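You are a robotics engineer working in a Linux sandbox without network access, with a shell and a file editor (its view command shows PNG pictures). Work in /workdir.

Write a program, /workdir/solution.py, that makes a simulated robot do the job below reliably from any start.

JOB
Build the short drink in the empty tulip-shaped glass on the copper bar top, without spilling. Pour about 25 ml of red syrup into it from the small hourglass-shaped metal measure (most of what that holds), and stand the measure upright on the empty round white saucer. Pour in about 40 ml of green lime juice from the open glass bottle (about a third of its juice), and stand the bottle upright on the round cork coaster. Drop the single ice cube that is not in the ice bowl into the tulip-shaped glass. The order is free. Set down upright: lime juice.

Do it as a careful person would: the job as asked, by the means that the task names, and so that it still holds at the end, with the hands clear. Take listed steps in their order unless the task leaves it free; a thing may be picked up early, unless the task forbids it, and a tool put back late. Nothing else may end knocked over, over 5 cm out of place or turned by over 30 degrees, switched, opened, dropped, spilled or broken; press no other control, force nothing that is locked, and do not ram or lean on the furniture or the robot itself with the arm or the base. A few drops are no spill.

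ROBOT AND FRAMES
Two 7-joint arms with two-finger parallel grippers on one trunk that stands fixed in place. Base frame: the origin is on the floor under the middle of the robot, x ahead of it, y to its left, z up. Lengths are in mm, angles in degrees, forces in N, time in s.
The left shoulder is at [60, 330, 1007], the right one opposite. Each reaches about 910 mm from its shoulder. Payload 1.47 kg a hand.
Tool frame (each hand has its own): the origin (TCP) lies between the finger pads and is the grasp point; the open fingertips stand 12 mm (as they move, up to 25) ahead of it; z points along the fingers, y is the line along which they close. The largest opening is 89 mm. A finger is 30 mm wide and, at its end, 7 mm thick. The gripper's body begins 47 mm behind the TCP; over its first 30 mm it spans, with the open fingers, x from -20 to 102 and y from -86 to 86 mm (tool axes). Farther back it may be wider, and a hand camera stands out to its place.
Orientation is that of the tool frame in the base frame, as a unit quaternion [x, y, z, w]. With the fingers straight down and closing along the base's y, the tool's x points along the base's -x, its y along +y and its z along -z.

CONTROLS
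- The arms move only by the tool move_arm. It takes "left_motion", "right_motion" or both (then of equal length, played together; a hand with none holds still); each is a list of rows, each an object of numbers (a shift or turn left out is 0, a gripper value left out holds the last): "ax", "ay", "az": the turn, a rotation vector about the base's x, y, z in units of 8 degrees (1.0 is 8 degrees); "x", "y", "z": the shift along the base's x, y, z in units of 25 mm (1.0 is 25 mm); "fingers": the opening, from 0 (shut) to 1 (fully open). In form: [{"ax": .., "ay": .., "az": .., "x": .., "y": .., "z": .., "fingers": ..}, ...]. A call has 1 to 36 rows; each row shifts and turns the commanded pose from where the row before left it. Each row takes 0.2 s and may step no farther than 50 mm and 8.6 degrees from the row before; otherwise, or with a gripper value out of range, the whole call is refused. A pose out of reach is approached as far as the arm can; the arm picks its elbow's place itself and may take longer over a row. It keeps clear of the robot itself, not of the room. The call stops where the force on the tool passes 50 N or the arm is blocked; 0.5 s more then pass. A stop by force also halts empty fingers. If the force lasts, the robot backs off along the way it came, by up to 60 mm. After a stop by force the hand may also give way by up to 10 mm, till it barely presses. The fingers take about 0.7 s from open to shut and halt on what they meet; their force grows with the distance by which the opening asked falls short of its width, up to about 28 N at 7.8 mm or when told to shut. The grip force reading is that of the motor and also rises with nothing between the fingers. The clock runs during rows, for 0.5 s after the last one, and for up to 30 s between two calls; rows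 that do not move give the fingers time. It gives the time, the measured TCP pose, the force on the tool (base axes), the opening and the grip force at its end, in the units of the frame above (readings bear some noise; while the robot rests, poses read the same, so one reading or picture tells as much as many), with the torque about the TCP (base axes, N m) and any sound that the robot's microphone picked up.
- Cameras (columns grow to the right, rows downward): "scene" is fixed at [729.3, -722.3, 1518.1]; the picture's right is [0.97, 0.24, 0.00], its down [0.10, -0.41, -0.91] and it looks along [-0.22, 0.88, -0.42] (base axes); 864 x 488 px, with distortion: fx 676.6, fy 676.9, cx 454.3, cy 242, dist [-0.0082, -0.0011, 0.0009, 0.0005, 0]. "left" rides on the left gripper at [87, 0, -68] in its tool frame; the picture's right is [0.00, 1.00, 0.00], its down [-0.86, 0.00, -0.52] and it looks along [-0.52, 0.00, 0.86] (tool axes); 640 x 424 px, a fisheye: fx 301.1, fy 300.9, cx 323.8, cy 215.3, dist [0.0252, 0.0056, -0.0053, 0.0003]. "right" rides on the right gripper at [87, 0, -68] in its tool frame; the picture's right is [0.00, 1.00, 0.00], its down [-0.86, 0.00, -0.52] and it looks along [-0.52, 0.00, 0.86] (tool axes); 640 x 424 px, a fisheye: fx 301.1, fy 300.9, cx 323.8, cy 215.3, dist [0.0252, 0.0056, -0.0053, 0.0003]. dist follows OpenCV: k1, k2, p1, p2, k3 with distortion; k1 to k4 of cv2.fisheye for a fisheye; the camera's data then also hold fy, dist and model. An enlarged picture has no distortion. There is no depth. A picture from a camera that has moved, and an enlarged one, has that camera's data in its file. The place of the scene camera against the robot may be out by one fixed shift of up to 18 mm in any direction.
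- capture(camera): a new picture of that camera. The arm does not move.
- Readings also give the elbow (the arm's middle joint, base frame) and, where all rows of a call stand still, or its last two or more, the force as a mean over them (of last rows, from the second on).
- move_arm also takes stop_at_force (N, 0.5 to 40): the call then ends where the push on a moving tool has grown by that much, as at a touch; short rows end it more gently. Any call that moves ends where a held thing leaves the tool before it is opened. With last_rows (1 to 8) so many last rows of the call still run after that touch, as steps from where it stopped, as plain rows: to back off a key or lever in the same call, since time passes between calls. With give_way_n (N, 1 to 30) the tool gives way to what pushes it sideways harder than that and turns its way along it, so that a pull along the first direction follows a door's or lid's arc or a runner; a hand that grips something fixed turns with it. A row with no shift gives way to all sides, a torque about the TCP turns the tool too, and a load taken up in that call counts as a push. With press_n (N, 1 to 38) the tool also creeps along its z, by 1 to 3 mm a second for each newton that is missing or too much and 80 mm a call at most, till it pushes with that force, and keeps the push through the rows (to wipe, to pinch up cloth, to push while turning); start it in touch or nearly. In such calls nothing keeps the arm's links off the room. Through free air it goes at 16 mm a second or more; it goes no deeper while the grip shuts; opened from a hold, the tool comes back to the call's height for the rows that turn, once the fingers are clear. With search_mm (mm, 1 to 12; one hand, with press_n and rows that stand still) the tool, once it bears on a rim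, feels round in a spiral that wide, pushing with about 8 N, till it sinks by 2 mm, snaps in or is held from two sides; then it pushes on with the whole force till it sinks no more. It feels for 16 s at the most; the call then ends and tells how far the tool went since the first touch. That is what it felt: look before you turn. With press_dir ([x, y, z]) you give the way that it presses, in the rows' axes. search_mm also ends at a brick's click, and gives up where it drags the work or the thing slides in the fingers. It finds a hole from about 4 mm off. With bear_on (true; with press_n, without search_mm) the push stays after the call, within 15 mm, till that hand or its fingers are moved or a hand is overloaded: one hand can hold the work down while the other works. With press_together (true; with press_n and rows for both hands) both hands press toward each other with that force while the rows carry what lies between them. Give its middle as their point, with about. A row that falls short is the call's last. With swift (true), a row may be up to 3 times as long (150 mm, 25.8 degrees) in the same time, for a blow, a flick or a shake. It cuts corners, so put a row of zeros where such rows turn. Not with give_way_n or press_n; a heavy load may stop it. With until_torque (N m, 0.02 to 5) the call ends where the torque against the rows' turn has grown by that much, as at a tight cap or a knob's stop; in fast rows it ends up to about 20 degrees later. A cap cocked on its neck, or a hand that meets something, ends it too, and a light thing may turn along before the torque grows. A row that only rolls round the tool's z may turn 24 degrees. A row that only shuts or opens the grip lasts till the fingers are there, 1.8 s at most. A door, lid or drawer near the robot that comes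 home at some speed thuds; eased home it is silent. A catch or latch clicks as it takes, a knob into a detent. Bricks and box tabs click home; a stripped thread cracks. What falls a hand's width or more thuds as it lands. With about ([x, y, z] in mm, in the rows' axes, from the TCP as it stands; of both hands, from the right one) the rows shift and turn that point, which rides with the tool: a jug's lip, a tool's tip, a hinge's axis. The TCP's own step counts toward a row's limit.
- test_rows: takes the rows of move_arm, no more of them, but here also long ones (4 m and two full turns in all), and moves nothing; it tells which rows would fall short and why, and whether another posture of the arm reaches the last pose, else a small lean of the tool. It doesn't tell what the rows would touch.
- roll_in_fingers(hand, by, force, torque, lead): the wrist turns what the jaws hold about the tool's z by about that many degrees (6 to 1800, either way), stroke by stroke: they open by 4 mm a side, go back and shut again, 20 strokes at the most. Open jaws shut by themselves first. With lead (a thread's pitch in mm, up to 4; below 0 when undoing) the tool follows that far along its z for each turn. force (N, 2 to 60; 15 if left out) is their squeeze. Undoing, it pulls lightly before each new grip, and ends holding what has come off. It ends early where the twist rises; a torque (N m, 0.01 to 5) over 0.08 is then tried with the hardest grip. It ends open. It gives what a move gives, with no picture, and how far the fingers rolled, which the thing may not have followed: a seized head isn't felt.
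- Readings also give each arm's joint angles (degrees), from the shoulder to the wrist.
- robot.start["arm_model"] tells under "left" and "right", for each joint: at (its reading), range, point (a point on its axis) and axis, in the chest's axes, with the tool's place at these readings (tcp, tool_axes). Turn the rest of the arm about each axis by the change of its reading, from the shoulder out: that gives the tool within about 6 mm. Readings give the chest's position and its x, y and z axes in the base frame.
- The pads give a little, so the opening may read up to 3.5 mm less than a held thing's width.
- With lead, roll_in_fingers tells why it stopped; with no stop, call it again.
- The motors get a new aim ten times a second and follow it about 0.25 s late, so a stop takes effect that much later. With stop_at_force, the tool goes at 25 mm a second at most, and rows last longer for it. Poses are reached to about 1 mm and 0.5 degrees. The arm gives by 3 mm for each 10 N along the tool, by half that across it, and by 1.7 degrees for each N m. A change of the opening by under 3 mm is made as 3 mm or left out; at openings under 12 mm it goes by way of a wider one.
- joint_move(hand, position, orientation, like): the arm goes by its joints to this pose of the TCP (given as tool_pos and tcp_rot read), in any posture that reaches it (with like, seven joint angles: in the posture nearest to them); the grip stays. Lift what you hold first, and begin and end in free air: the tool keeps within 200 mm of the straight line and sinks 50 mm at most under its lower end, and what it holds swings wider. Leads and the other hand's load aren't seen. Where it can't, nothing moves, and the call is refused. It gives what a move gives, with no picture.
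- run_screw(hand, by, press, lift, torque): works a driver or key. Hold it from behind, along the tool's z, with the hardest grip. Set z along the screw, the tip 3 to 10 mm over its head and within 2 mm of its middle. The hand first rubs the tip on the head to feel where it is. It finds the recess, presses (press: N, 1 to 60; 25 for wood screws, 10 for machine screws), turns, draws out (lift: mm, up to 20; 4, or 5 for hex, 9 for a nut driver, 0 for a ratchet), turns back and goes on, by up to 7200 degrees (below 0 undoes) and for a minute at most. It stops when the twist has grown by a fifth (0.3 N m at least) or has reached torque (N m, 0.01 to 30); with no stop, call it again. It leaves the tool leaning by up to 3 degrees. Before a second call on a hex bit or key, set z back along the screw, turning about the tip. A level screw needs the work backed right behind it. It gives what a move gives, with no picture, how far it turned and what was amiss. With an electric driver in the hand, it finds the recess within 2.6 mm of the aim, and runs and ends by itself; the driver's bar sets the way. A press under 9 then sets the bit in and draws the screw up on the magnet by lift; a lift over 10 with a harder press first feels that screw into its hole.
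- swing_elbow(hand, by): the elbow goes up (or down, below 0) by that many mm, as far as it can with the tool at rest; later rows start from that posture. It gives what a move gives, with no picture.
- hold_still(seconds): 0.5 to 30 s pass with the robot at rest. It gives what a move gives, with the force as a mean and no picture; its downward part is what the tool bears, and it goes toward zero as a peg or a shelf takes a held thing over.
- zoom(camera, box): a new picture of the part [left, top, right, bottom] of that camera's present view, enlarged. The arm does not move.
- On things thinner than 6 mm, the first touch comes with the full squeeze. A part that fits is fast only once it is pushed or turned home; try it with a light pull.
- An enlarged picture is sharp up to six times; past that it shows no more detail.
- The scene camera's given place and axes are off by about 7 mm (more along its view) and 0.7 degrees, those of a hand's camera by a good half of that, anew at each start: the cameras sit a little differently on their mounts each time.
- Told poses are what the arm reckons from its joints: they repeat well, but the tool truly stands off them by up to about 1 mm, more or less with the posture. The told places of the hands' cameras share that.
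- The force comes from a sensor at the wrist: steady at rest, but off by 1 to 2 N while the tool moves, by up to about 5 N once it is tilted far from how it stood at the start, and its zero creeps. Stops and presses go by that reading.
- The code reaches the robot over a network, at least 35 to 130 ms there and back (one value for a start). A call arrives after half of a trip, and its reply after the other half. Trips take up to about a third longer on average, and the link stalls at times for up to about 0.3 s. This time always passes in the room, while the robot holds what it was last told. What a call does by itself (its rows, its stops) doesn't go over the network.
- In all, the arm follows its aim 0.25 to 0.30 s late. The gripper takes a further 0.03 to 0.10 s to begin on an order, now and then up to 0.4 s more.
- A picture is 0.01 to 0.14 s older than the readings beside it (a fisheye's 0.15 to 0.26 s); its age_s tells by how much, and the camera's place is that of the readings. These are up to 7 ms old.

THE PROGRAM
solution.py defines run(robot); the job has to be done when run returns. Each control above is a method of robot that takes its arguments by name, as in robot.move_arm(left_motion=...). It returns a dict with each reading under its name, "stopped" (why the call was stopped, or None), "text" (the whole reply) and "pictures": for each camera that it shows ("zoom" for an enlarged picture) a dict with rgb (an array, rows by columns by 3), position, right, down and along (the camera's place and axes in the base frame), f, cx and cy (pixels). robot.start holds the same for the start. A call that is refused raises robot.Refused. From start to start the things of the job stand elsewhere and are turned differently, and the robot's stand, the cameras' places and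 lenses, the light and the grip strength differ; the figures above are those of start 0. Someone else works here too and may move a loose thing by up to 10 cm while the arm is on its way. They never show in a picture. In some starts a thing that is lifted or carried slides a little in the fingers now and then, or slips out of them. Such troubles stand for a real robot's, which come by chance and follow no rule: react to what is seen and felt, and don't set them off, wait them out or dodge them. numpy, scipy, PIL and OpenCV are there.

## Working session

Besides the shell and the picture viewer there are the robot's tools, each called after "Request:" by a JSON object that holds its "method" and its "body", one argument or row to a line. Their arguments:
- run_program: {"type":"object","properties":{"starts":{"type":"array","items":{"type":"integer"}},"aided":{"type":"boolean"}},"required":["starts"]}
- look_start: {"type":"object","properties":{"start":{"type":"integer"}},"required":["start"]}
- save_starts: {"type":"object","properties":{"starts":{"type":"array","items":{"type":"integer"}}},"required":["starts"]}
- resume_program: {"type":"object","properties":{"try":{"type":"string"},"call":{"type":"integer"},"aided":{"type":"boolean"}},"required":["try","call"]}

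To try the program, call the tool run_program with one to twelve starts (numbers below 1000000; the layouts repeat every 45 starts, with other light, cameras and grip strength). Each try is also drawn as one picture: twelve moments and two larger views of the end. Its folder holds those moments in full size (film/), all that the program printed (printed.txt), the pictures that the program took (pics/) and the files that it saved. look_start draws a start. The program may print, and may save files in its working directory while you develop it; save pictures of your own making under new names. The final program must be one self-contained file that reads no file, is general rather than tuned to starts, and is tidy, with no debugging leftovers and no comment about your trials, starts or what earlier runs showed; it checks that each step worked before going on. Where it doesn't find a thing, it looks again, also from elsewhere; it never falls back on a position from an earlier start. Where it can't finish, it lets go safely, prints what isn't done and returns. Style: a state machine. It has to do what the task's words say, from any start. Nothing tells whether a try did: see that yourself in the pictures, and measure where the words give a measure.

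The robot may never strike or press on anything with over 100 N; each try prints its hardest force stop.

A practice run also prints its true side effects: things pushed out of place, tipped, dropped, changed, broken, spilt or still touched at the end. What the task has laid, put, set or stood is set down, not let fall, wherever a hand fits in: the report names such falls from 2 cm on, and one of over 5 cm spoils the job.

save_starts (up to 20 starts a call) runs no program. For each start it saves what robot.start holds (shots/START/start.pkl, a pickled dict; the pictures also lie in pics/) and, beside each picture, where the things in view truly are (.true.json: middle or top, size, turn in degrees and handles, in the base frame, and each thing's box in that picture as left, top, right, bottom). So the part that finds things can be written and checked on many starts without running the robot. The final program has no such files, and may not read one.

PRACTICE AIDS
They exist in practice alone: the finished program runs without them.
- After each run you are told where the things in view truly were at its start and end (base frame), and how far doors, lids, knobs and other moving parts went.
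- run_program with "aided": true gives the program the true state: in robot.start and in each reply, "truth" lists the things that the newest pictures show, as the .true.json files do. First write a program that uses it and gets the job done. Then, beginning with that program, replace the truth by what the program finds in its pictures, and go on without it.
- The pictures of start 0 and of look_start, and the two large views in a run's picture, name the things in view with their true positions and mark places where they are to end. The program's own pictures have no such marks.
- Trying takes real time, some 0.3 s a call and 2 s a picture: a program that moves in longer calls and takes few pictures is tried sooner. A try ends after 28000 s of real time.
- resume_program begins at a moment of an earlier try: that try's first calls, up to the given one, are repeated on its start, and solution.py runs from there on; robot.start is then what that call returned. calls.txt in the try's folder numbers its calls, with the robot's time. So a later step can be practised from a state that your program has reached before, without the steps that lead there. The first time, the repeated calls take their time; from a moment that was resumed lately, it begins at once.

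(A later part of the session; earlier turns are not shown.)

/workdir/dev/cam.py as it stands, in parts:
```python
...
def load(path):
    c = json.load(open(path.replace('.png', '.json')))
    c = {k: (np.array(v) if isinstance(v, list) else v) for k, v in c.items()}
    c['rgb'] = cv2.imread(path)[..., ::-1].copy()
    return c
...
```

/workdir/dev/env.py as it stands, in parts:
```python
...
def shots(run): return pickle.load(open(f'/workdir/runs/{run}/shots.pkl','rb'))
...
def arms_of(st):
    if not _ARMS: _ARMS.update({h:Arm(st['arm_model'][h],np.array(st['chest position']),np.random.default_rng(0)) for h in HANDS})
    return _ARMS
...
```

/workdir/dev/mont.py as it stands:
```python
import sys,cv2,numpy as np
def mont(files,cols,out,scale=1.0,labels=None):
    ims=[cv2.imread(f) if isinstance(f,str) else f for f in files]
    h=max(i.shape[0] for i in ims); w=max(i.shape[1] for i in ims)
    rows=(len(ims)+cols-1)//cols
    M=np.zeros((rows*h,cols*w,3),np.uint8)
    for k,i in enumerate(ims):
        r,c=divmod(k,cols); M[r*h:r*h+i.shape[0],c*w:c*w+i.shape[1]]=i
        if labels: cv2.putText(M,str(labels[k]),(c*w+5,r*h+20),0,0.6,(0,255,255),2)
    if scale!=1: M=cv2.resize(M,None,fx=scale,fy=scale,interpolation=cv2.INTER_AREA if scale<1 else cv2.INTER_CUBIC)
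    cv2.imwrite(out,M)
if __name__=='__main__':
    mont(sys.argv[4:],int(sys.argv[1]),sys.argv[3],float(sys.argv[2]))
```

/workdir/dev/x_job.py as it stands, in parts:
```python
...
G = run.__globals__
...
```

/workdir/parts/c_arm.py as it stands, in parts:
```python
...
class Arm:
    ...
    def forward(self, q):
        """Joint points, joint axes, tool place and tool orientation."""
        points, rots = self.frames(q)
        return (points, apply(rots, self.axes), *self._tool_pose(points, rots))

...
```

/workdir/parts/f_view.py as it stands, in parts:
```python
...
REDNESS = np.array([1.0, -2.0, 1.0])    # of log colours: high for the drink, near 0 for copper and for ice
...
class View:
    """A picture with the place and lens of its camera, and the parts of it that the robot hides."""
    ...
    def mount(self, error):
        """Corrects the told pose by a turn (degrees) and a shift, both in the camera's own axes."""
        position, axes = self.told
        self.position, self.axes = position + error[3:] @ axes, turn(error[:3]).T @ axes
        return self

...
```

```bash
cd /workdir; cut -c1-200 runs/032_start14/log.txt
```

```text
   2 #0 t0.0 SURVEY
   8 #6 t9.1    step right to [ 80.2 -71.5 -12.8 116.5 -64.3 119.4  -0.7] got [ 75.  -70.4 -13.6 117.  -61.8 115.3  -2.3] off 26
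  15 #14 t20.1    step left to [-116.5  -57.9   17.4  116.2   63.    99.1  -63.7] got [-110.2  -56.4   16.7  116.7   59.4   94.6  -61.5] off 28
  15 #15 t21.2    step left to [-119.   -68.5   10.5  127.5   64.8  110.7  -67.3] got [-112.3  -67.8   10.2  128.2   61.8  105.2  -65. ] off 32
  19 #18 t24.3    step left to [-123.8  -82.1   -9.7  123.9   68.1  146.4  -64.1] got [-117.5  -83.4   -8.   124.6   66.6  140.8  -61.2] off 33
  50 #49 t61.9    step left to [ 56.1 -68.  -35.7  90.6 -17.7  89.6 -27.8] got [ 22.3 -42.8 -45.9  90.3  20.2  90.5 -56.7] off 186
  52 #51 t65.0    step left to [ 56.1 -68.  -35.7  90.6 -17.7  89.6 -27.8] got [ 22.3 -42.7 -46.2  90.2  20.5  90.7 -57.1] off 186
  55 #53 t68.5    step left to [ 56.1 -68.  -35.7  90.6 -17.7  89.6 -27.8] got [ 22.1 -42.9 -45.8  90.5  20.3  90.2 -56.7] off 186
  57 #55 t72.0    step left to [ 56.1 -68.  -35.7  90.6 -17.7  89.6 -27.8] got [ 22.2 -42.8 -45.7  90.3  20.2  90.5 -56.6] off 186
  59 #57 t75.1    step left to [ 56.1 -68.  -35.7  90.6 -17.7  89.6 -27.8] got [ 22.  -43.  -45.8  90.5  20.4  90.2 -56.8] off 186
  61 #59 t78.9    step left to [ 56.1 -68.  -35.7  90.6 -17.7  89.6 -27.8] got [ 22.2 -42.8 -45.9  90.3  20.3  90.5 -56.5] off 186
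  63 #61 t81.7    step left to [ 55.8 -69.1 -35.5  92.3 -17.1  87.5 -27.8] got [ 22.1 -44.4 -45.1  92.2  21.   88.5 -56.5] off 186
  65 #63 t84.6    step left to [ 55.8 -69.1 -35.5  92.3 -17.1  87.5 -27.8] got [ 22.1 -44.4 -45.1  92.3  21.   88.6 -56.9] off 186
  66 #65 t87.3    step left to [ 55.8 -69.1 -35.5  92.3 -17.1  87.5 -27.8] got [ 22.4 -44.3 -45.3  91.9  21.1  88.9 -56.6] off 185
  69 #67 t91.8    step left to [ 55.8 -69.1 -35.5  92.3 -17.1  87.5 -27.8] got [ 22.  -44.1 -45.   92.2  21.   88.5 -56.9] off 187
  71 #69 t96.3    step left to [ 55.8 -69.1 -35.5  92.3 -17.1  87.5 -27.8] got [ 22.4 -44.2 -45.3  91.8  20.9  88.9 -56.8] off 185
  74 #71 t99.5    step left to [ 55.8 -69.1 -35.5  92.3 -17.1  87.5 -27.8] got [ 22.  -44.4 -45.2  92.2  21.2  88.6 -56.7] off 186
  76 #73 t104.1    step left to [ 56.2 -68.9 -35.5  91.6 -17.1  88.7 -28.1] got [ 18.6 -41.5 -45.6  91.3  24.3  90.9 -59.5] off 203
  78 #75 t106.9    step left to [ 44.1 -53.6 -39.5  92.4   0.2  98.3 -37.4] got [ 36.1 -48.2 -40.6  92.2   7.3  98.7 -44. ] off 42
  79 #76 t108.0    step left to [ 56.2 -68.9 -35.5  91.6 -17.1  88.7 -28.1] got [ 22.7 -43.9 -45.8  91.2  20.8  89.9 -56.8] off 186
  81 #78 t111.7    step left to [ 56.2 -68.9 -35.5  91.6 -17.1  88.7 -28.1] got [ 18.7 -41.2 -45.9  90.9  24.5  91.3 -59.7] off 204
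  84 #80 t115.2    step left to [ 56.2 -68.9 -35.5  91.6 -17.1  88.7 -28.1] got [ 18.8 -41.1 -45.7  90.9  24.3  91.2 -59.4] off 204
  86 #83 t119.8    step left to [ 56.2 -68.9 -35.5  91.6 -17.1  88.7 -28.1] got [ 22.6 -43.9 -45.6  91.3  20.8  89.8 -56.8] off 186
  89 #85 t124.1    step left to [ 46.4 -56.1 -38.3  93.1   3.2  92.9 -44.6] got [ 35.8 -49.1 -40.   92.8  13.3  94.4 -53.3] off 56
  89 #85 t124.1    no aim left [ 330.  520. 1480.]
  94 #89 t128.9    step right to [110.9 -53.4 -16.9 123.8 -60.9  91.   67.3] got [104.8 -51.8 -15.2 123.9 -57.7  87.5  65.6] off 26
  97 #91 t130.9    step right to [100.9 -54.4 -29.4 115.4 -62.5  89.9  54.5] got [ 95.1 -51.9 -28.7 115.4 -58.7  85.9  52.4] off 27
 120 #111 t155.3    step right to [ 48.2 -59.1 -43.7  86.5  -1.7  92.  -43.4] got [ 24.2 -38.5 -51.8  85.2  25.9  97.5 -64.3] off 138
 122 #113 t158.3    step right to [ 48.2 -59.1 -43.7  86.5  -1.7  92.  -43.4] got [ 24.6 -38.7 -51.8  85.3  25.8  97.4 -64.1] off 136
 124 #115 t161.9    step right to [ 48.2 -59.1 -43.7  86.5  -1.7  92.  -43.4] got [ 24.6 -38.9 -51.7  85.4  25.6  97.3 -64.2] off 135
 126 #117 t165.5    step right to [ 48.2 -59.1 -43.7  86.5  -1.7  92.  -43.4] got [ 24.9 -38.4 -52.   84.9  25.7  97.7 -64. ] off 136
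 128 #119 t168.8    step right to [ 48.2 -59.1 -43.7  86.5  -1.7  92.  -43.4] got [ 24.3 -38.7 -51.3  85.4  25.3  97.2 -64. ] off 137
 130 #121 t172.4    step right to [ 48.2 -59.1 -43.7  86.5  -1.7  92.  -43.4] got [ 24.3 -38.7 -51.5  85.4  25.4  97.3 -64.1] off 137
 132 #123 t174.9    step right to [ 46.6 -58.7 -42.2  88.   -1.8  90.5 -41. ] got [ 25.6 -42.2 -48.   87.6  21.4  94.  -58.6] off 117
 134 #125 t177.5    step right to [ 46.6 -58.7 -42.2  88.   -1.8  90.5 -41. ] got [ 25.8 -42.4 -48.   87.6  21.2  93.8 -58.7] off 116
 135 #127 t180.0    step right to [ 46.6 -58.7 -42.2  88.   -1.8  90.5 -41. ] got [ 25.7 -42.2 -48.1  87.4  21.4  94.1 -58.8] off 116
 137 #129 t182.6    step right to [ 46.6 -58.7 -42.2  88.   -1.8  90.5 -41. ] got [ 26.  -42.3 -48.2  87.4  21.3  94.1 -58.8] off 115
 139 #130 t184.2    step right to [ 39.2 -45.2 -48.4  86.7  17.4  96.  -59.2] got [ 32.4 -39.9 -49.4  86.3  24.1  98.3 -64.4] off 36
 139 #131 t185.2    step right to [ 46.6 -58.7 -42.2  88.   -1.8  90.5 -41. ] got [ 26.1 -42.1 -48.3  87.1  21.2  94.4 -58.8] off 116
 140 #132 t186.8    step right to [ 43.5 -50.1 -47.2  84.6   4.3  92.4 -44. ] got [ 34.3 -42.4 -49.9  84.1  14.9  94.  -51.9] off 52
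 142 #133 t188.5    step right to [ 47.8 -59.3 -43.9  88.8  -2.8  87.7 -43.5] got [ 27.4 -42.  -50.1  88.   21.2  91.3 -61.4] off 118
 144 #135 t191.1    step right to [ 47.8 -59.3 -43.9  88.8  -2.8  87.7 -43.5] got [ 27.6 -41.9 -50.3  87.8  21.4  91.4 -61.6] off 118
 145 #136 t192.7    step right to [ 39.2 -46.5 -49.1  86.8   2.9  90.6 -58.7] got [ 33.5 -41.5 -50.7  86.5   9.7  91.4 -63.8] off 33
 145 #137 t193.8    step right to [ 47.8 -59.3 -43.9  88.8  -2.8  87.7 -43.5] got [ 27.  -42.  -50.   88.3  21.7  91.1 -61.6] off 119
 147 #139 t196.5    step right to [ 47.8 -59.3 -43.9  88.8  -2.8  87.7 -43.5] got [ 27.6 -41.8 -50.3  87.8  21.5  91.5 -61.3] off 118
 149 #141 t199.2    step right to [ 47.8 -59.3 -43.9  88.8  -2.8  87.7 -43.5] got [ 27.2 -42.2 -49.9  88.3  21.3  91.  -61.5] off 118
 150 #142 t200.7    step right to [ 43.2 -50.1 -49.6  89.6  12.2  89.2 -47.4] got [ 30.9 -39.  -52.4  88.5  26.2  93.7 -57.8] off 72
 150 #142 t200.7    no aim right [ 330. -520. 1480.]
 166 #143 t200.7    find coaster [847.   27.9 940. ] err [-0.  -0.1]
 167 #143 t200.7    find saucer [811.6 188.4 940. ] err [-0.4  0.4]
 168 #143 t200.7    find glass [522.8  81.5 940. ] err [-1.2 -0.5]
 169 #143 t200.7    find measure [644.4 -30.1 940. ] err [-1.6 -0.1]
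 170 #143 t200.7    find bottle [422.8 231.6 940. ] err [-0.2 -0.4]
 172 #143 t200.7    find cube [ 380.5 -119.7  940. ] err [-1.5  0.3]
 200 #143 t200.7 PLAN
 218 #143 t200.7    plan mLP>S w43 p54 c4.0 | bLP>S w71 p23 c6.1 | cL>S w26 p46 c3.6
 218 #143 t200.7 TAKE
 232 #147 t236.4    confirm measure match 0.39 off [ 1.3 -0.5] err [-0.4 -0.6]
 239 #150 t245.0 BRING measure left width 42.4
 260 #153 t257.6 POUR measure left width 42.4
 263 #154 t259.8    step right to [ 58.8 -41.1 -67.4  90.2  27.7 103.8 -81.1] got [ 52.8 -30.2 -72.1  88.9  37.  110.  -88.9] off 58
 265 #155 t261.1    step right to [ 58.8 -41.1 -67.4  90.2  27.7 103.8 -81.1] got [ 53.4 -31.6 -71.4  89.1  35.9 109.  -87.8] off 51
 267 #156 t262.4    step right to [ 58.8 -41.1 -67.4  90.2  27.7 103.8 -81.1] got [ 54.  -32.6 -71.   89.3  35.1 108.4 -87.2] off 46
 269 #157 t263.6    step right to [ 58.8 -41.1 -67.4  90.2  27.7 103.8 -81.1] got [ 54.7 -33.9 -70.4  89.4  34.  107.7 -86.2] off 39
 269 #157 t263.6    watch right away 679 elev 39 from -104 hidden 0.00
 270 #158 t263.6    confirm glass match 0.33 off [ 2.1 -2.9] err [ 0.9 -3.4]
 271 #159 t263.6    held measure match 0.34 swing 1.4 foot [-2.4 -0.  -0.1] | true tilt 0 middle [ 0.7 -0.3  0.3]
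 272 #160 t263.6    level 0.0 = 0.0 ml, tilt 0.1
 288 #165 t272.9    level 19.5 = 26.9 ml, tilt 0.1
 290 #166 t274.9 DELIVER measure left width 42.1
 304 #169 t290.5 STAND measure left width 42.1
 309 #171 t295.1    watch right away 773 elev 34 from -114 hidden 0.00
 310 #172 t295.1    confirm saucer match 0.56 off [-0.1 -3.5] err [-0.5 -3.1]
 319 #175 t303.7    lowered [-0.5 -0.4  0.7]
 324 #178 t308.2    confirm measure match 0.41 off [ 4.8 -4.2] err [ 0.4 -0.8]
 326 #180 t312.9 TAKE
 333 #186 t322.3    confirm bottle match 0.42 off [-1.  -1.1] err [-1.2 -1.5]
 338 #189 t329.5 BRING bottle left width 70.7
 347 #192 t338.3 POUR bottle left width 70.5
 350 #193 t341.1    watch right away 545 elev 47 from -94 hidden 0.00
 351 #194 t341.1    confirm glass match 0.32 off [ 1.7 -2. ] err [ 0.5 -2.5]
 352 #195 t341.1    held bottle match 0.45 swing 0.1 foot [ 0.9 -0.   1.4] | true tilt 0 middle [-0.1 -0.5  2.5]
 353 #196 t341.1    level 19.0 = 25.4 ml, tilt 0.3
 364 #199 t348.2    level 19.0 = 25.4 ml, tilt 81.1
 368 #201 t349.2    level 18.8 = 24.8 ml, tilt 82.2
 371 #203 t350.2    level 19.0 = 25.4 ml, tilt 82.1
 375 #205 t351.2    level 18.9 = 25.1 ml, tilt 82.6
 378 #207 t352.2    level 18.8 = 24.8 ml, tilt 83.2
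 382 #209 t353.2    level 19.0 = 25.4 ml, tilt 83.1
 385 #211 t354.2    level 19.1 = 25.7 ml, tilt 83.9
 388 #213 t355.2    level 18.8 = 24.8 ml, tilt 84.4
 392 #215 t356.2    level 19.0 = 25.4 ml, tilt 84.4
 396 #217 t357.2    level 19.0 = 25.4 ml, tilt 85.0
 399 #219 t358.2    level 19.0 = 25.4 ml, tilt 85.5
 402 #221 t359.2    level 18.3 = 23.3 ml, tilt 85.7
 407 #223 t360.1    level 18.2 = 23.0 ml, tilt 86.3
 413 #225 t361.1    level 20.6 = 30.2 ml, tilt 86.6
 418 #227 t362.1    level 21.7 = 33.7 ml, tilt 86.8
 424 #229 t363.1    level 21.1 = 31.8 ml, tilt 87.5
 430 #231 t364.1    level 25.7 = 46.3 ml, tilt 88.1
 435 #233 t365.1    level 26.6 = 49.1 ml, tilt 88.1
 441 #235 t366.1    level 27.6 = 52.2 ml, tilt 88.7
 447 #237 t367.1    level 27.8 = 52.8 ml, tilt 89.1
 452 #239 t368.1    level 0.0 = 0.0 ml, tilt 89.1
 466 #240 t373.1   TROUBLE the drink does not show
 466 #240 t373.1 RECOVER bottle left width 69.7
 468 #241 t374.8    step right to [ 30.9 -39.  -52.4  88.5  26.2  93.7 -57.8] got [ 25.2 -34.2 -53.   87.6  31.9  96.4 -61.7] off 30
 470 #241 t374.8   TROUBLE no place to put the bottle aside
 470 #241 t374.8 RECOVER bottle left width 69.7
 473 #242 t378.6    step right to [ 30.9 -39.  -52.4  88.5  26.2  93.7 -57.8] got [ 25.2 -34.3 -52.8  87.8  31.8  96.6 -61.7] off 30
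 475 #242 t378.6   TROUBLE no place to put the bottle aside
 475 #242 t378.6 RECOVER bottle left width 69.7
 480 #243 t381.8   TROUBLE no place to put the bottle aside
 480 #243 t381.8 RECOVER bottle left width 69.7
 482 #243 t381.8   TROUBLE no place to put the bottle aside
 482 #243 t381.8 RECOVER bottle left width 69.7
 484 #243 t381.8   TROUBLE no place to put the bottle aside
 484 #243 t381.8 RECOVER bottle left width 69.7
 485 #243 t381.8   TROUBLE no place to put the bottle aside
 485 #243 t381.8 GIVE_UP bottle left width 69.7
 498 #245 t395.7    lowered [ -0.1   0.4 112.4]
 525 #250 t406.2 END ['bottle'] {'bottle', 'cube'}
```

View /workdir/runs/032_start14/film.png

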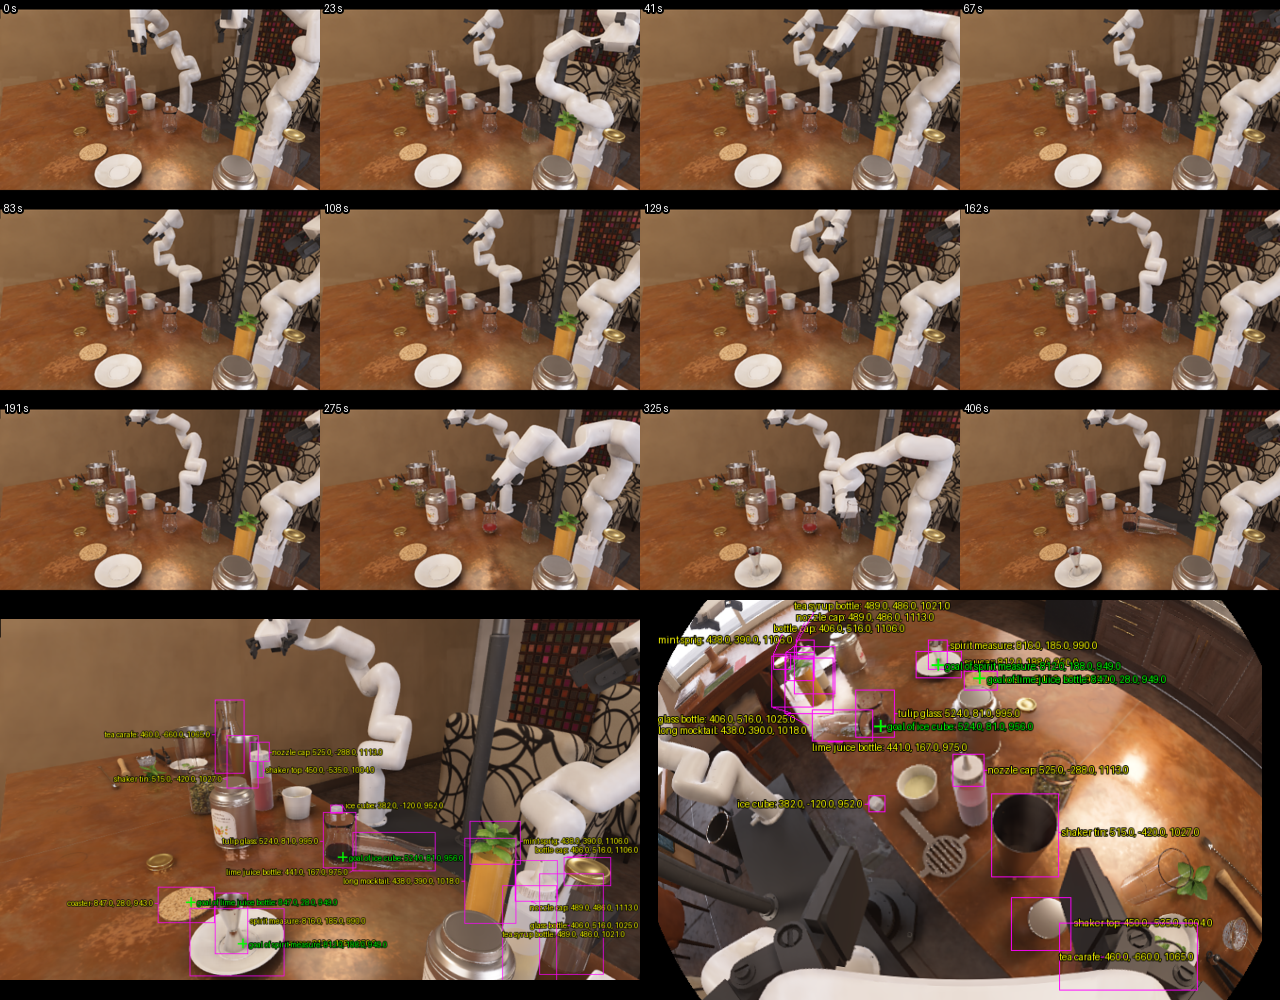

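```bash
cd /workdir; export OMP_NUM_THREADS=1 OPENBLAS_NUM_THREADS=1; cat >> dev/env.py <<'E'
def job_shots(run):
    S,E,T,ST=pickle.load(open(f'/workdir/runs/{run}/shots.pkl','rb')); return S,E,T,ST
def job_view(s,E): return View(s,s['hand'],s['balls']).mount(E[s['hand']])
def true_foot(s,n): t=s['truth'][n]; return np.r_[t['centre'][:2],t['foot_top_z'][0]]
E
cat > /tmp/l.py <<'E'
exec(open('/workdir/dev/env.py').read())
S,E,T,ST=job_shots(sys.argv[1]); lo,hi=int(sys.argv[2]),int(sys.argv[3])
S=[s for s in S if lo<=s['call']<=hi]
mont([cv2.resize(s['rgb'][...,::-1],(420,420)) for s in S],4,'view/a.png',labels=[str(s['call']) for s in S])
E
python3 /tmp/l.py 032_start14 217 250; cat /tmp/plan0.txt /tmp/plan1.txt | sort -n | tail -n +19
```

```text
18 mLP>S w43 p42 c5.5 | bRP>S w71 p21 c5.4 | cL>S w26 p53 c3.4 h95 14s
19 mLP>S w43 p26 c5.4 | bRP>S w71 p16 c5.3 | cR>S w26 p49 c3.5 h95 13s
20 bL>[557 -36] w50 p80 c1.8 | mLP>S w43 p23 c5.2 | bLP>S w71 p11 c4.5 | cR>S w26 p52 c4.0 h95 22s
21 mLP>S w43 p49 c3.9 | bLP>S w71 p13 c5.4 | cL>S w26 p51 c3.7 h97 10s
22 mLP>S w43 p25 c4.4 | bLP>[555 256] w71 p18 c3.6 | cR>S w26 p47 c3.4 h93 | bL>S w50 p49 c3.0 16s
23 mRP>S w43 p52 c4.5 | bRP>S w71 p18 c5.2 | cR>S w26 p46 c3.9 h97 12s
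24 mLP>S w43 p46 c5.7 | bRP>S w71 p12 c5.5 | cL>S w26 p47 c3.6 h97 14s
25 mLP>S w43 p68 c4.7 | bLP>S w71 p14 c5.1 | cL>S w26 p51 c4.1 h106 14s
26 mLP>S w43 p48 c4.7 | bLP>S w71 p18 c5.1 | cR>S w26 p49 c3.6 h95 14s
27 mLP>S w43 p40 c4.6 | bLP>S w71 p15 c4.9 | cL>S w26 p48 c3.4 h93 15s
28 mLP>S w43 p30 c5.6 | bLP>S w71 p16 c6.0 | cL>S w26 p76 c7.6 h101 10s
29 mLP>S w43 p67 c4.3 | bLP>S w71 p16 c4.8 | cL>S w26 p54 c3.7 h94 17s
30 mLP>S w43 p56 c4.2 | bRP>S w71 p14 c5.2 | cL>S w26 p55 c3.6 h95 16s
31 mRP>S w43 p42 c4.0 | bRP>S w71 p21 c5.9 | cR>S w26 p46 c3.5 h92 14s
32  133s
33 mLP>S w43 p64 c5.3 | bLP>S w71 p18 c5.3 | cL>S w26 p50 c3.4 h95 16s
34 mRP>S w43 p16 c7.0 | bLP>S w71 p12 c4.6 | cR>S w26 p45 c3.6 h96 17s
35 mRP>[649 192] w43 p30 c7.1 | bLP>S w71 p13 c4.5 | cL>S w26 p50 c3.4 h98 | mL>S w43 p21 c5.4 21s
36 mLP>S w43 p41 c3.9 | bLP>S w71 p10 c4.4 | cR>S w26 p45 c4.2 h96 17s
37 mLP>S w43 p50 c4.0 | bLP>S w71 p19 c5.5 | cR>S w26 p45 c3.5 h94 15s
38 mLP>S w43 p26 c4.8 | bLP>S w71 p17 c4.9 | cR>S w26 p49 c3.4 h95 14s
39 mLP>S w43 p55 c4.2 | bLP>S w71 p12 c4.6 | cR>S w26 p47 c3.5 h94 17s
40 mLP>S w43 p33 c4.6 | bLP>S w71 p19 c4.6 | cL>S w26 p57 c3.8 h105 15s
41 mLP>S w43 p41 c4.4 | bLP>S w71 p24 c7.5 | cR>S w26 p49 c3.4 h98 17s
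42 mLP>S w43 p53 c4.3 | bLP>S w71 p17 c4.9 | cL>S w26 p52 c3.5 h92 16s
43 mLP>S w43 p59 c8.8 | bLP>S w71 p15 c5.0 | cL>S w26 p50 c3.6 h97 13s
44 mLP>S w43 p62 c5.1 | bLP>S w71 p15 c5.3 | cL>S w26 p58 c3.9 h95 13s
```

View /workdir/view/a.png

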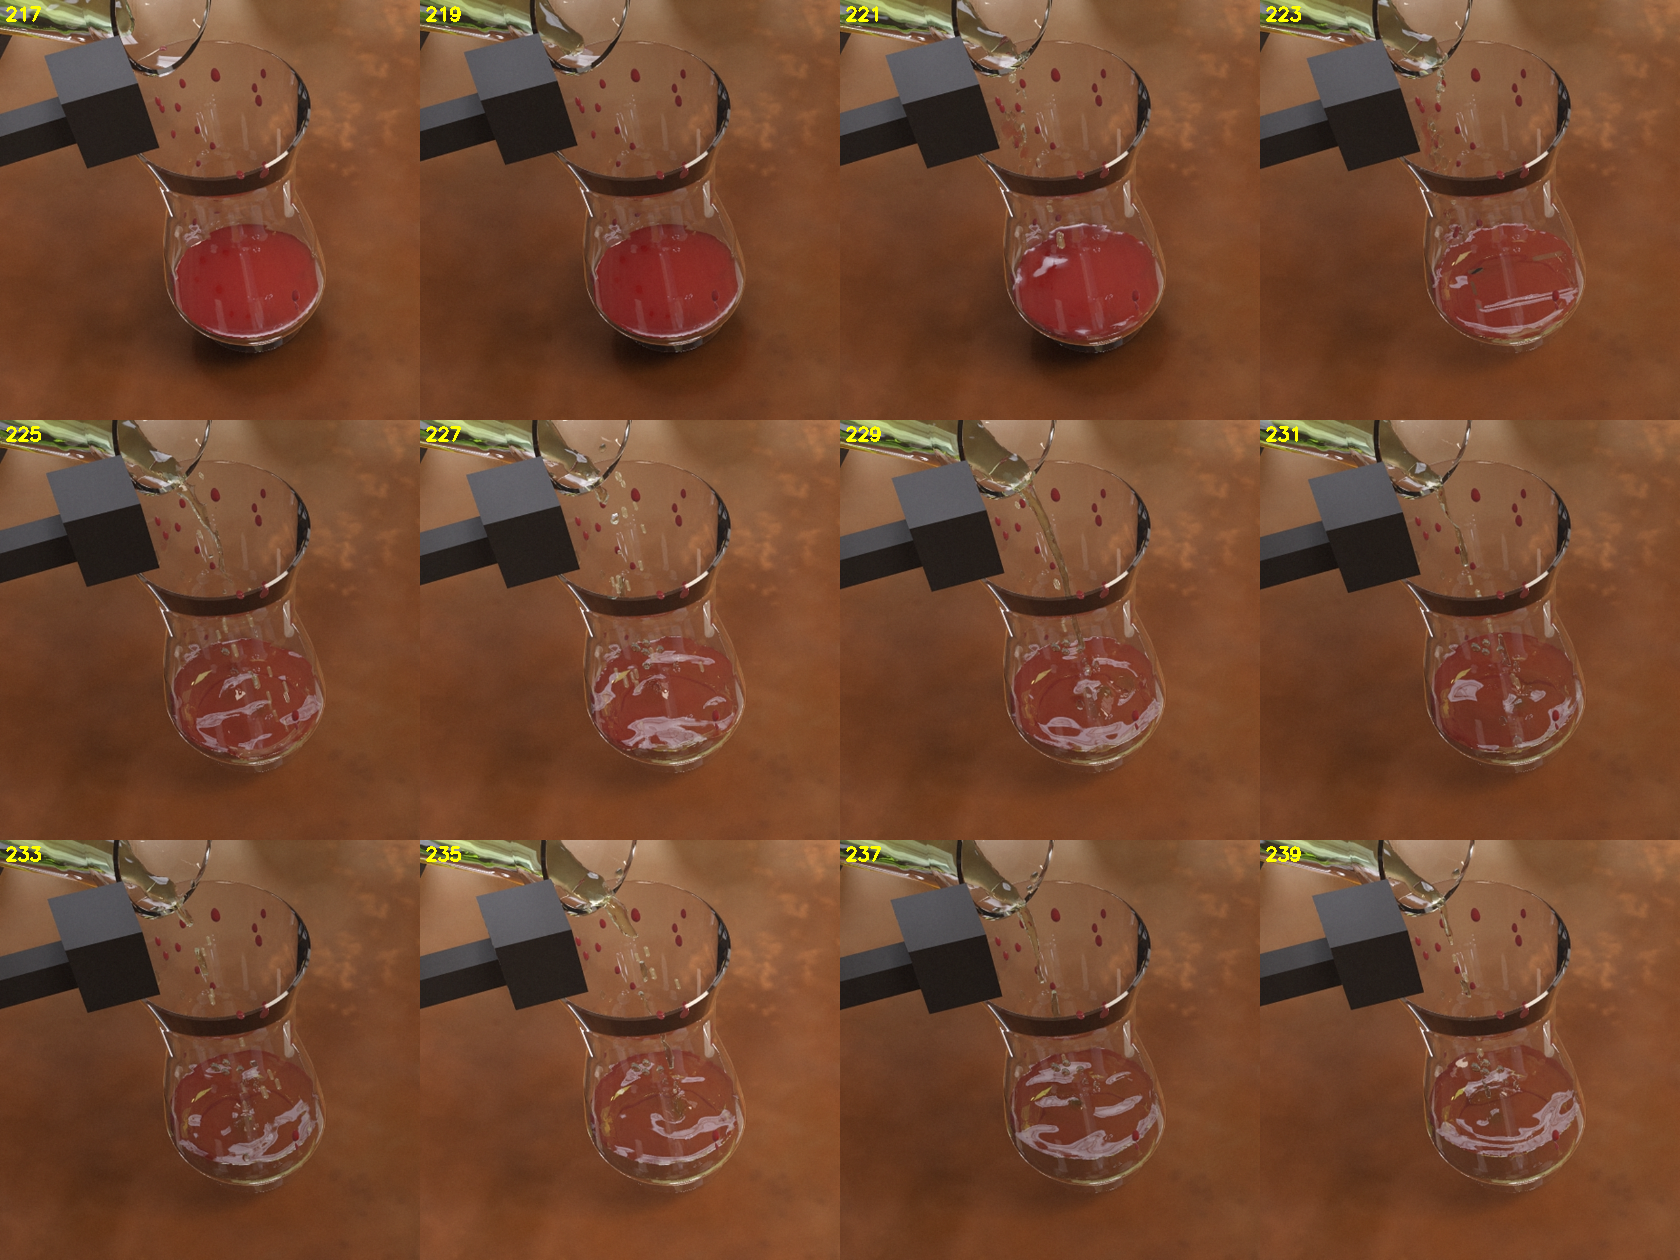

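```bash
cd /workdir; export OMP_NUM_THREADS=1 OPENBLAS_NUM_THREADS=1; cat > /tmp/l2.py <<'E'
exec(open('/workdir/dev/env.py').read())
S,E,T,ST=job_shots('032_start14')
sel=[s for s in S if s['call'] in (196,225,231,237,239) or s['state']=='end']; ims=[]
for s in sel:
    v=job_view(s,E); red=v.logs@REDNESS
    ims.append(cv2.resize(s['rgb'][...,::-1],(400,400))); 
for s in sel:
    v=job_view(s,E); red=v.logs@REDNESS
    ims.append(cv2.resize(cv2.applyColorMap(np.clip((red+0.3)*200,0,255).astype(np.uint8),cv2.COLORMAP_TURBO),(400,400)))
ims=[ims[i] for i in (0,3,4,5,6,7,10,11,12,13)]
mont(ims,5,'view/a.png')
d=pickle.load(open('shots/0/start.pkl','rb')); arms=arms_of(d)
import glob
rows=[]
for f in glob.glob('runs/03*/steps.pkl')+glob.glob('runs/029*/steps.pkl'):
    for h,q0,q,got,_,off in pickle.load(open(f,'rb')): rows.append((h,q,got,off))
rows+=[(h,q,got,off) for h,q0,q,got,off in ST]
pickle.dump(rows,open('/tmp/rows.pkl','wb')); print(len(rows))
seen=set()
for h,q,got,off in rows:
    if off>30:
        P=arms[h].forward(q)[0]; G=arms[h].forward(got)[0]; k=(h,*np.round(q,1))
        if k in seen: continue
        seen.add(k); print(h[0],np.degrees(q).round(),'elbow',P[3].round(),'->',G[3].round(),'wrist',P[5].round(),'off %.0f'%off)
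E
python3 /tmp/l2.py
```

```text
902
l [-19. -66. -13. 132.   1.  65. -17.] elbow [-177.  262. 1175.] -> [ -57.  133. 1198.] wrist [  64.  417. 1378.] off 184
r [-28. -59. -16. 128.  18.  70. -44.] elbow [-146. -237. 1201.] -> [ -64. -164. 1221.] wrist [  67. -448. 1384.] off 116
r [-29. -76.   6. 135.  33.  79. -31.] elbow [-175. -192. 1126.] -> [   2. -503. 1242.] wrist [  56. -289. 1372.] off 406
r [-25. -74.  28. 126.  49.  76. -19.] elbow [-174. -194. 1132.] -> [-183. -261. 1165.] wrist [  81. -145. 1369.] off 80
r [-24. -60. -17. 129.  14.  69. -40.] elbow [-156. -252. 1196.] -> [ -62. -164. 1222.] wrist [  66. -451. 1382.] off 138
r [-24. -76.   5. 135.  29.  77. -27.] elbow [-187. -217. 1129.] -> [-207. -359. 1135.] wrist [  56. -294. 1370.] off 147
r [-19. -71.  28. 126.  45.  72. -16.] elbow [-180. -219. 1145.] -> [-184. -260. 1163.] wrist [  82. -149. 1368.] off 48
l [ 13. -70. -14. 131. -35.  73.  25.] elbow [-190.  399. 1154.] -> [-106.  302. 1253.] wrist [  79.  414. 1380.] off inf
l [  7. -67. -14. 125. -34.  77.  38.] elbow [-186.  373. 1169.] -> [-106.  302. 1253.] wrist [  67.  422. 1406.] off inf
l [ 10. -63. -18. 116. -42.  72.  31.] elbow [-172.  390. 1184.] -> [-130.  243. 1219.] wrist [  62.  456. 1438.] off 169
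l [ 39. -62. -38.  96.  -8.  84. -32.] elbow [-104.  506. 1183.] -> [-106.  408. 1242.] wrist [ 104.  610. 1446.] off 129
l [ 28. -57. -39.  98.   6.  84. -44.] elbow [-121.  463. 1203.] -> [-117.  411. 1232.] wrist [  91.  597. 1448.] off 68
r [-41. -76.   4. 133.  40.  88. -40.] elbow [-143. -148. 1127.] -> [ -88. -185. 1221.] wrist [  53. -291. 1381.] off inf
l [-26. -75.  27. 127.  53.  77. -25.] elbow [-173.  188. 1126.] -> [-184.  239. 1151.] wrist [  83.  152. 1364.] off 61
r [-41. -77.   7. 132.  38.  86. -35.] elbow [-144. -147. 1125.] -> [-194. -410. 1140.] wrist [  60. -275. 1381.] off 275
r [ -6.   7.  58.  83. -72.  37.  43.] elbow [ 130. -293. 1294.] -> [  11. -309. 1300.] wrist [ 349.  -35. 1390.] off inf
r [-31. -78.   7. 134.  33.  81. -28.] elbow [-173. -182. 1119.] -> [ -24. -481. 1249.] wrist [  52. -276. 1372.] off 387
r [-25. -74.  28. 126.  49.  76. -21.] elbow [-174. -195. 1132.] -> [-182. -235. 1152.] wrist [  81. -148. 1370.] off 49
r [-40. -77.   5. 133.  38.  87. -36.] elbow [-148. -151. 1122.] -> [  -9. -497. 1244.] wrist [  52. -281. 1379.] off 425
l [ 72. -43. -75.  88.  12.  82. -77.] elbow [  52.  525. 1232.] -> [  53.  500. 1251.] wrist [ 366.  620. 1356.] off 36
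r [-26. -60. -17. 129.  16.  69. -42.] elbow [-151. -245. 1199.] -> [ -63. -164. 1222.] wrist [  67. -450. 1383.] off 128
r [-20. -72.  28. 126.  45.  73. -17.] elbow [-179. -215. 1142.] -> [-184. -262. 1164.] wrist [  82. -148. 1368.] off 55
l [  5. -67. -14. 127. -32.  76.  37.] elbow [-188.  363. 1168.] -> [-113.  295. 1247.] wrist [  69.  418. 1401.] off inf
r [-26. -76.   5. 134.  29.  80. -26.] elbow [-183. -207. 1128.] -> [ -15. -488. 1248.] wrist [  51. -288. 1377.] off 377
r [-20. -72.  28. 126.  45.  73. -17.] elbow [-178. -214. 1144.] -> [-182. -262. 1167.] wrist [  83. -149. 1370.] off 56
l [ 20. -51. -37.  99.   8.  78. -40.] elbow [-118.  427. 1225.] -> [ -86.  341. 1267.] wrist [ 102.  570. 1458.] off 115
l [-119.  -68.   11.  128.   65.  111.  -67.] elbow [ 191.  113. 1163.] -> [ 164.  101. 1166.] wrist [ 120.  361. 1400.] off 32
l [-124.  -82.  -10.  124.   68.  146.  -64.] elbow [ 210.   90. 1099.] -> [ 185.   74. 1093.] wrist [  70.  200. 1401.] off 33
l [ 56. -68. -36.  91. -18.  90. -28.] elbow [ -57.  559. 1157.] -> [ -85.  430. 1247.] wrist [ 129.  641. 1443.] off 186
l [ 56. -69. -35.  92. -17.  88. -28.] elbow [ -60.  561. 1152.] -> [ -92.  432. 1243.] wrist [ 129.  640. 1437.] off 186
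l [ 44. -54. -39.  92.   0.  98. -37.] elbow [ -69.  501. 1214.] -> [ -75.  471. 1232.] wrist [ 161.  584. 1465.] off 42
l [ 46. -56. -38.  93.   3.  93. -45.] elbow [ -69.  512. 1205.] -> [ -79.  472. 1229.] wrist [ 157.  585. 1463.] off 56
r [ 48. -59. -44.  87.  -2.  92. -43.] elbow [ -67. -527. 1190.] -> [ -66. -432. 1257.] wrist [ 134. -652. 1450.] off 138
r [ 47. -59. -42.  88.  -2.  91. -41.] elbow [ -72. -521. 1193.] -> [ -77. -439. 1248.] wrist [ 131. -639. 1454.] off 117
r [ 39. -45. -48.  87.  17.  96. -59.] elbow [ -57. -476. 1239.] -> [ -55. -450. 1254.] wrist [ 171. -615. 1466.] off 36
r [ 44. -50. -47.  85.   4.  92. -44.] elbow [ -60. -497. 1222.] -> [ -60. -460. 1246.] wrist [ 153. -632. 1467.] off 52
r [ 48. -59. -44.  89.  -3.  88. -43.] elbow [ -70. -527. 1189.] -> [ -73. -444. 1248.] wrist [ 141. -647. 1444.] off 118
r [ 39. -47. -49.  87.   3.  91. -59.] elbow [ -61. -480. 1234.] -> [ -59. -457. 1249.] wrist [ 164. -626. 1460.] off 33
r [ 43. -50. -50.  90.  12.  89. -47.] elbow [ -61. -498. 1221.] -> [ -56. -447. 1255.] wrist [ 176. -633. 1442.] off 72
r [ 59. -41. -67.  90.  28. 104. -81.] elbow [  10. -507. 1241.] -> [  19. -466. 1269.] wrist [ 306. -628. 1385.] off 58
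r [ 31. -39. -52.  88.  26.  94. -58.] elbow [ -56. -447. 1255.] -> [ -48. -427. 1267.] wrist [ 175. -624. 1453.] off 30
```

View /workdir/view/a.png

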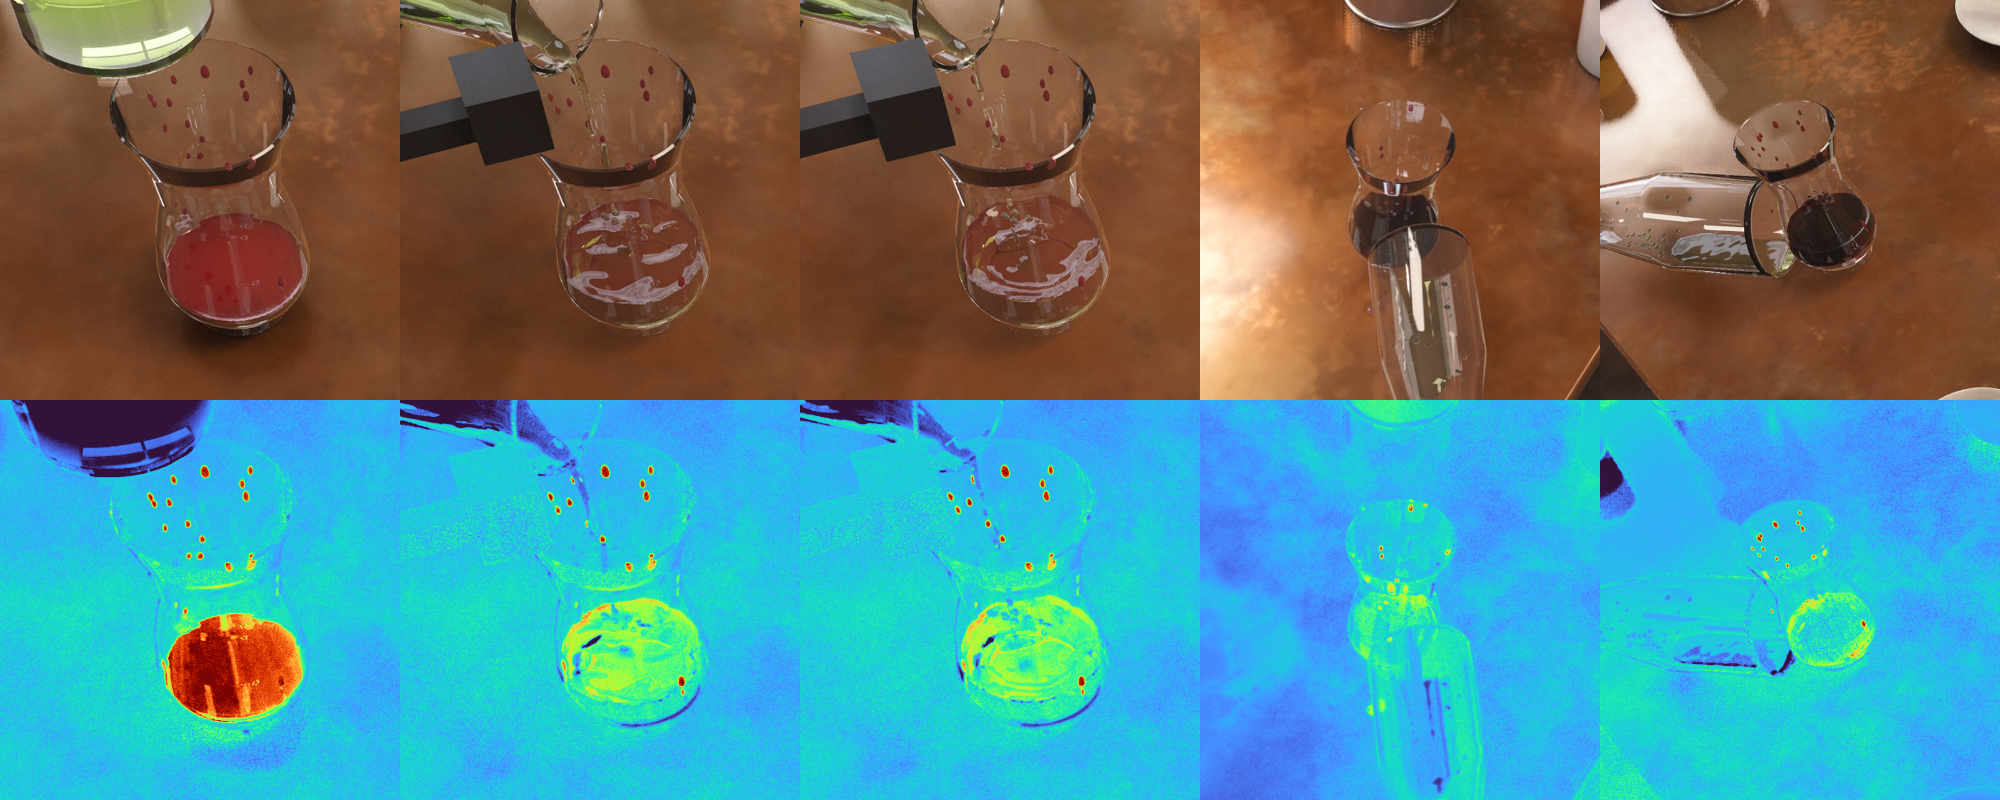

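```bash
cd /workdir; export OMP_NUM_THREADS=1 OPENBLAS_NUM_THREADS=1; cat > /tmp/m.py <<'E'
exec(open('/workdir/dev/env.py').read())
import matplotlib; matplotlib.use('Agg'); import matplotlib.pyplot as plt
d=pickle.load(open('shots/0/start.pkl','rb')); arms=arms_of(d)
rows=pickle.load(open('/tmp/rows.pkl','rb'))
X=[]
for h,q,got,off in rows:
    P,_,tcp,tool=arms[h].forward(q); s=1 if h=='left' else -1
    X.append([P[3][0],s*P[3][1],P[3][2],P[5][0],s*P[5][1],P[5][2],*np.degrees(q),min(off,100)])
X=np.array(X); f,a=plt.subplots(2,3,figsize=(18,11)); L='ex ey ez wx wy wz q1 q2 q3 q4 q5 q6 q7'.split()
for ax,(i,j) in zip(a.flat,[(0,1),(0,2),(3,4),(7,10),(3,5),(7,8)]):
    o=np.argsort(X[:,-1]); ax.scatter(X[o,i],X[o,j],c=X[o,-1],cmap='turbo',s=14,vmin=0,vmax=70); ax.set_xlabel(L[i]); ax.set_ylabel(L[j])
plt.tight_layout(); plt.savefig('view/a.png',dpi=85)
E
python3 /tmp/m.py
```

```text
Traceback (most recent call last):
  File "/tmp/m.py", line 2, in <module>
    import matplotlib; matplotlib.use('Agg'); import matplotlib.pyplot as plt
    ^^^^^^^^^^^^^^^^^
ModuleNotFoundError: No module named 'matplotlib'
```

```bash
cd /workdir; export OMP_NUM_THREADS=1 OPENBLAS_NUM_THREADS=1; cat >> dev/env.py <<'E'
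def scatter(x,y,c,lx='',ly='',size=560):
    im=np.full((size,size,3),255,np.uint8); x0,x1,y0,y1=x.min(),x.max(),y.min(),y.max()
    cols=cv2.applyColorMap(np.clip(c*255,0,255).astype(np.uint8)[:,None],cv2.COLORMAP_TURBO)[:,0]
    for i in np.argsort(c): cv2.circle(im,(int(20+(x[i]-x0)/(x1-x0)*(size-40)),int(size-20-(y[i]-y0)/(y1-y0)*(size-50))),3,cols[i].tolist(),-1)
    cv2.putText(im,f'{lx} {x0:.0f}..{x1:.0f}  {ly} {y0:.0f}..{y1:.0f}',(5,16),0,0.55,(0,0,0),1); cv2.rectangle(im,(0,0),(size-1,size-1),(0,0,0)); return im
E
cat > /tmp/m.py <<'E'
exec(open('/workdir/dev/env.py').read())
d=pickle.load(open('shots/0/start.pkl','rb')); arms=arms_of(d)
rows=pickle.load(open('/tmp/rows.pkl','rb'))
X=[]
for h,q,got,off in rows:
    P,_,tcp,tool=arms[h].forward(q); s=1 if h=='left' else -1
    X.append([P[3][0],s*P[3][1],P[3][2],P[5][0],s*P[5][1],P[5][2],*np.degrees(q),min(off,100)])
X=np.array(X); L='ex ey ez wx wy wz q1 q2 q3 q4 q5 q6 q7'.split()
mont([scatter(X[:,i],X[:,j],X[:,-1]/70,L[i],L[j]) for i,j in [(0,1),(0,2),(3,4),(7,10),(3,5),(7,8)]],3,'view/a.png')
E
python3 /tmp/m.py
```

```text
(no output)
```

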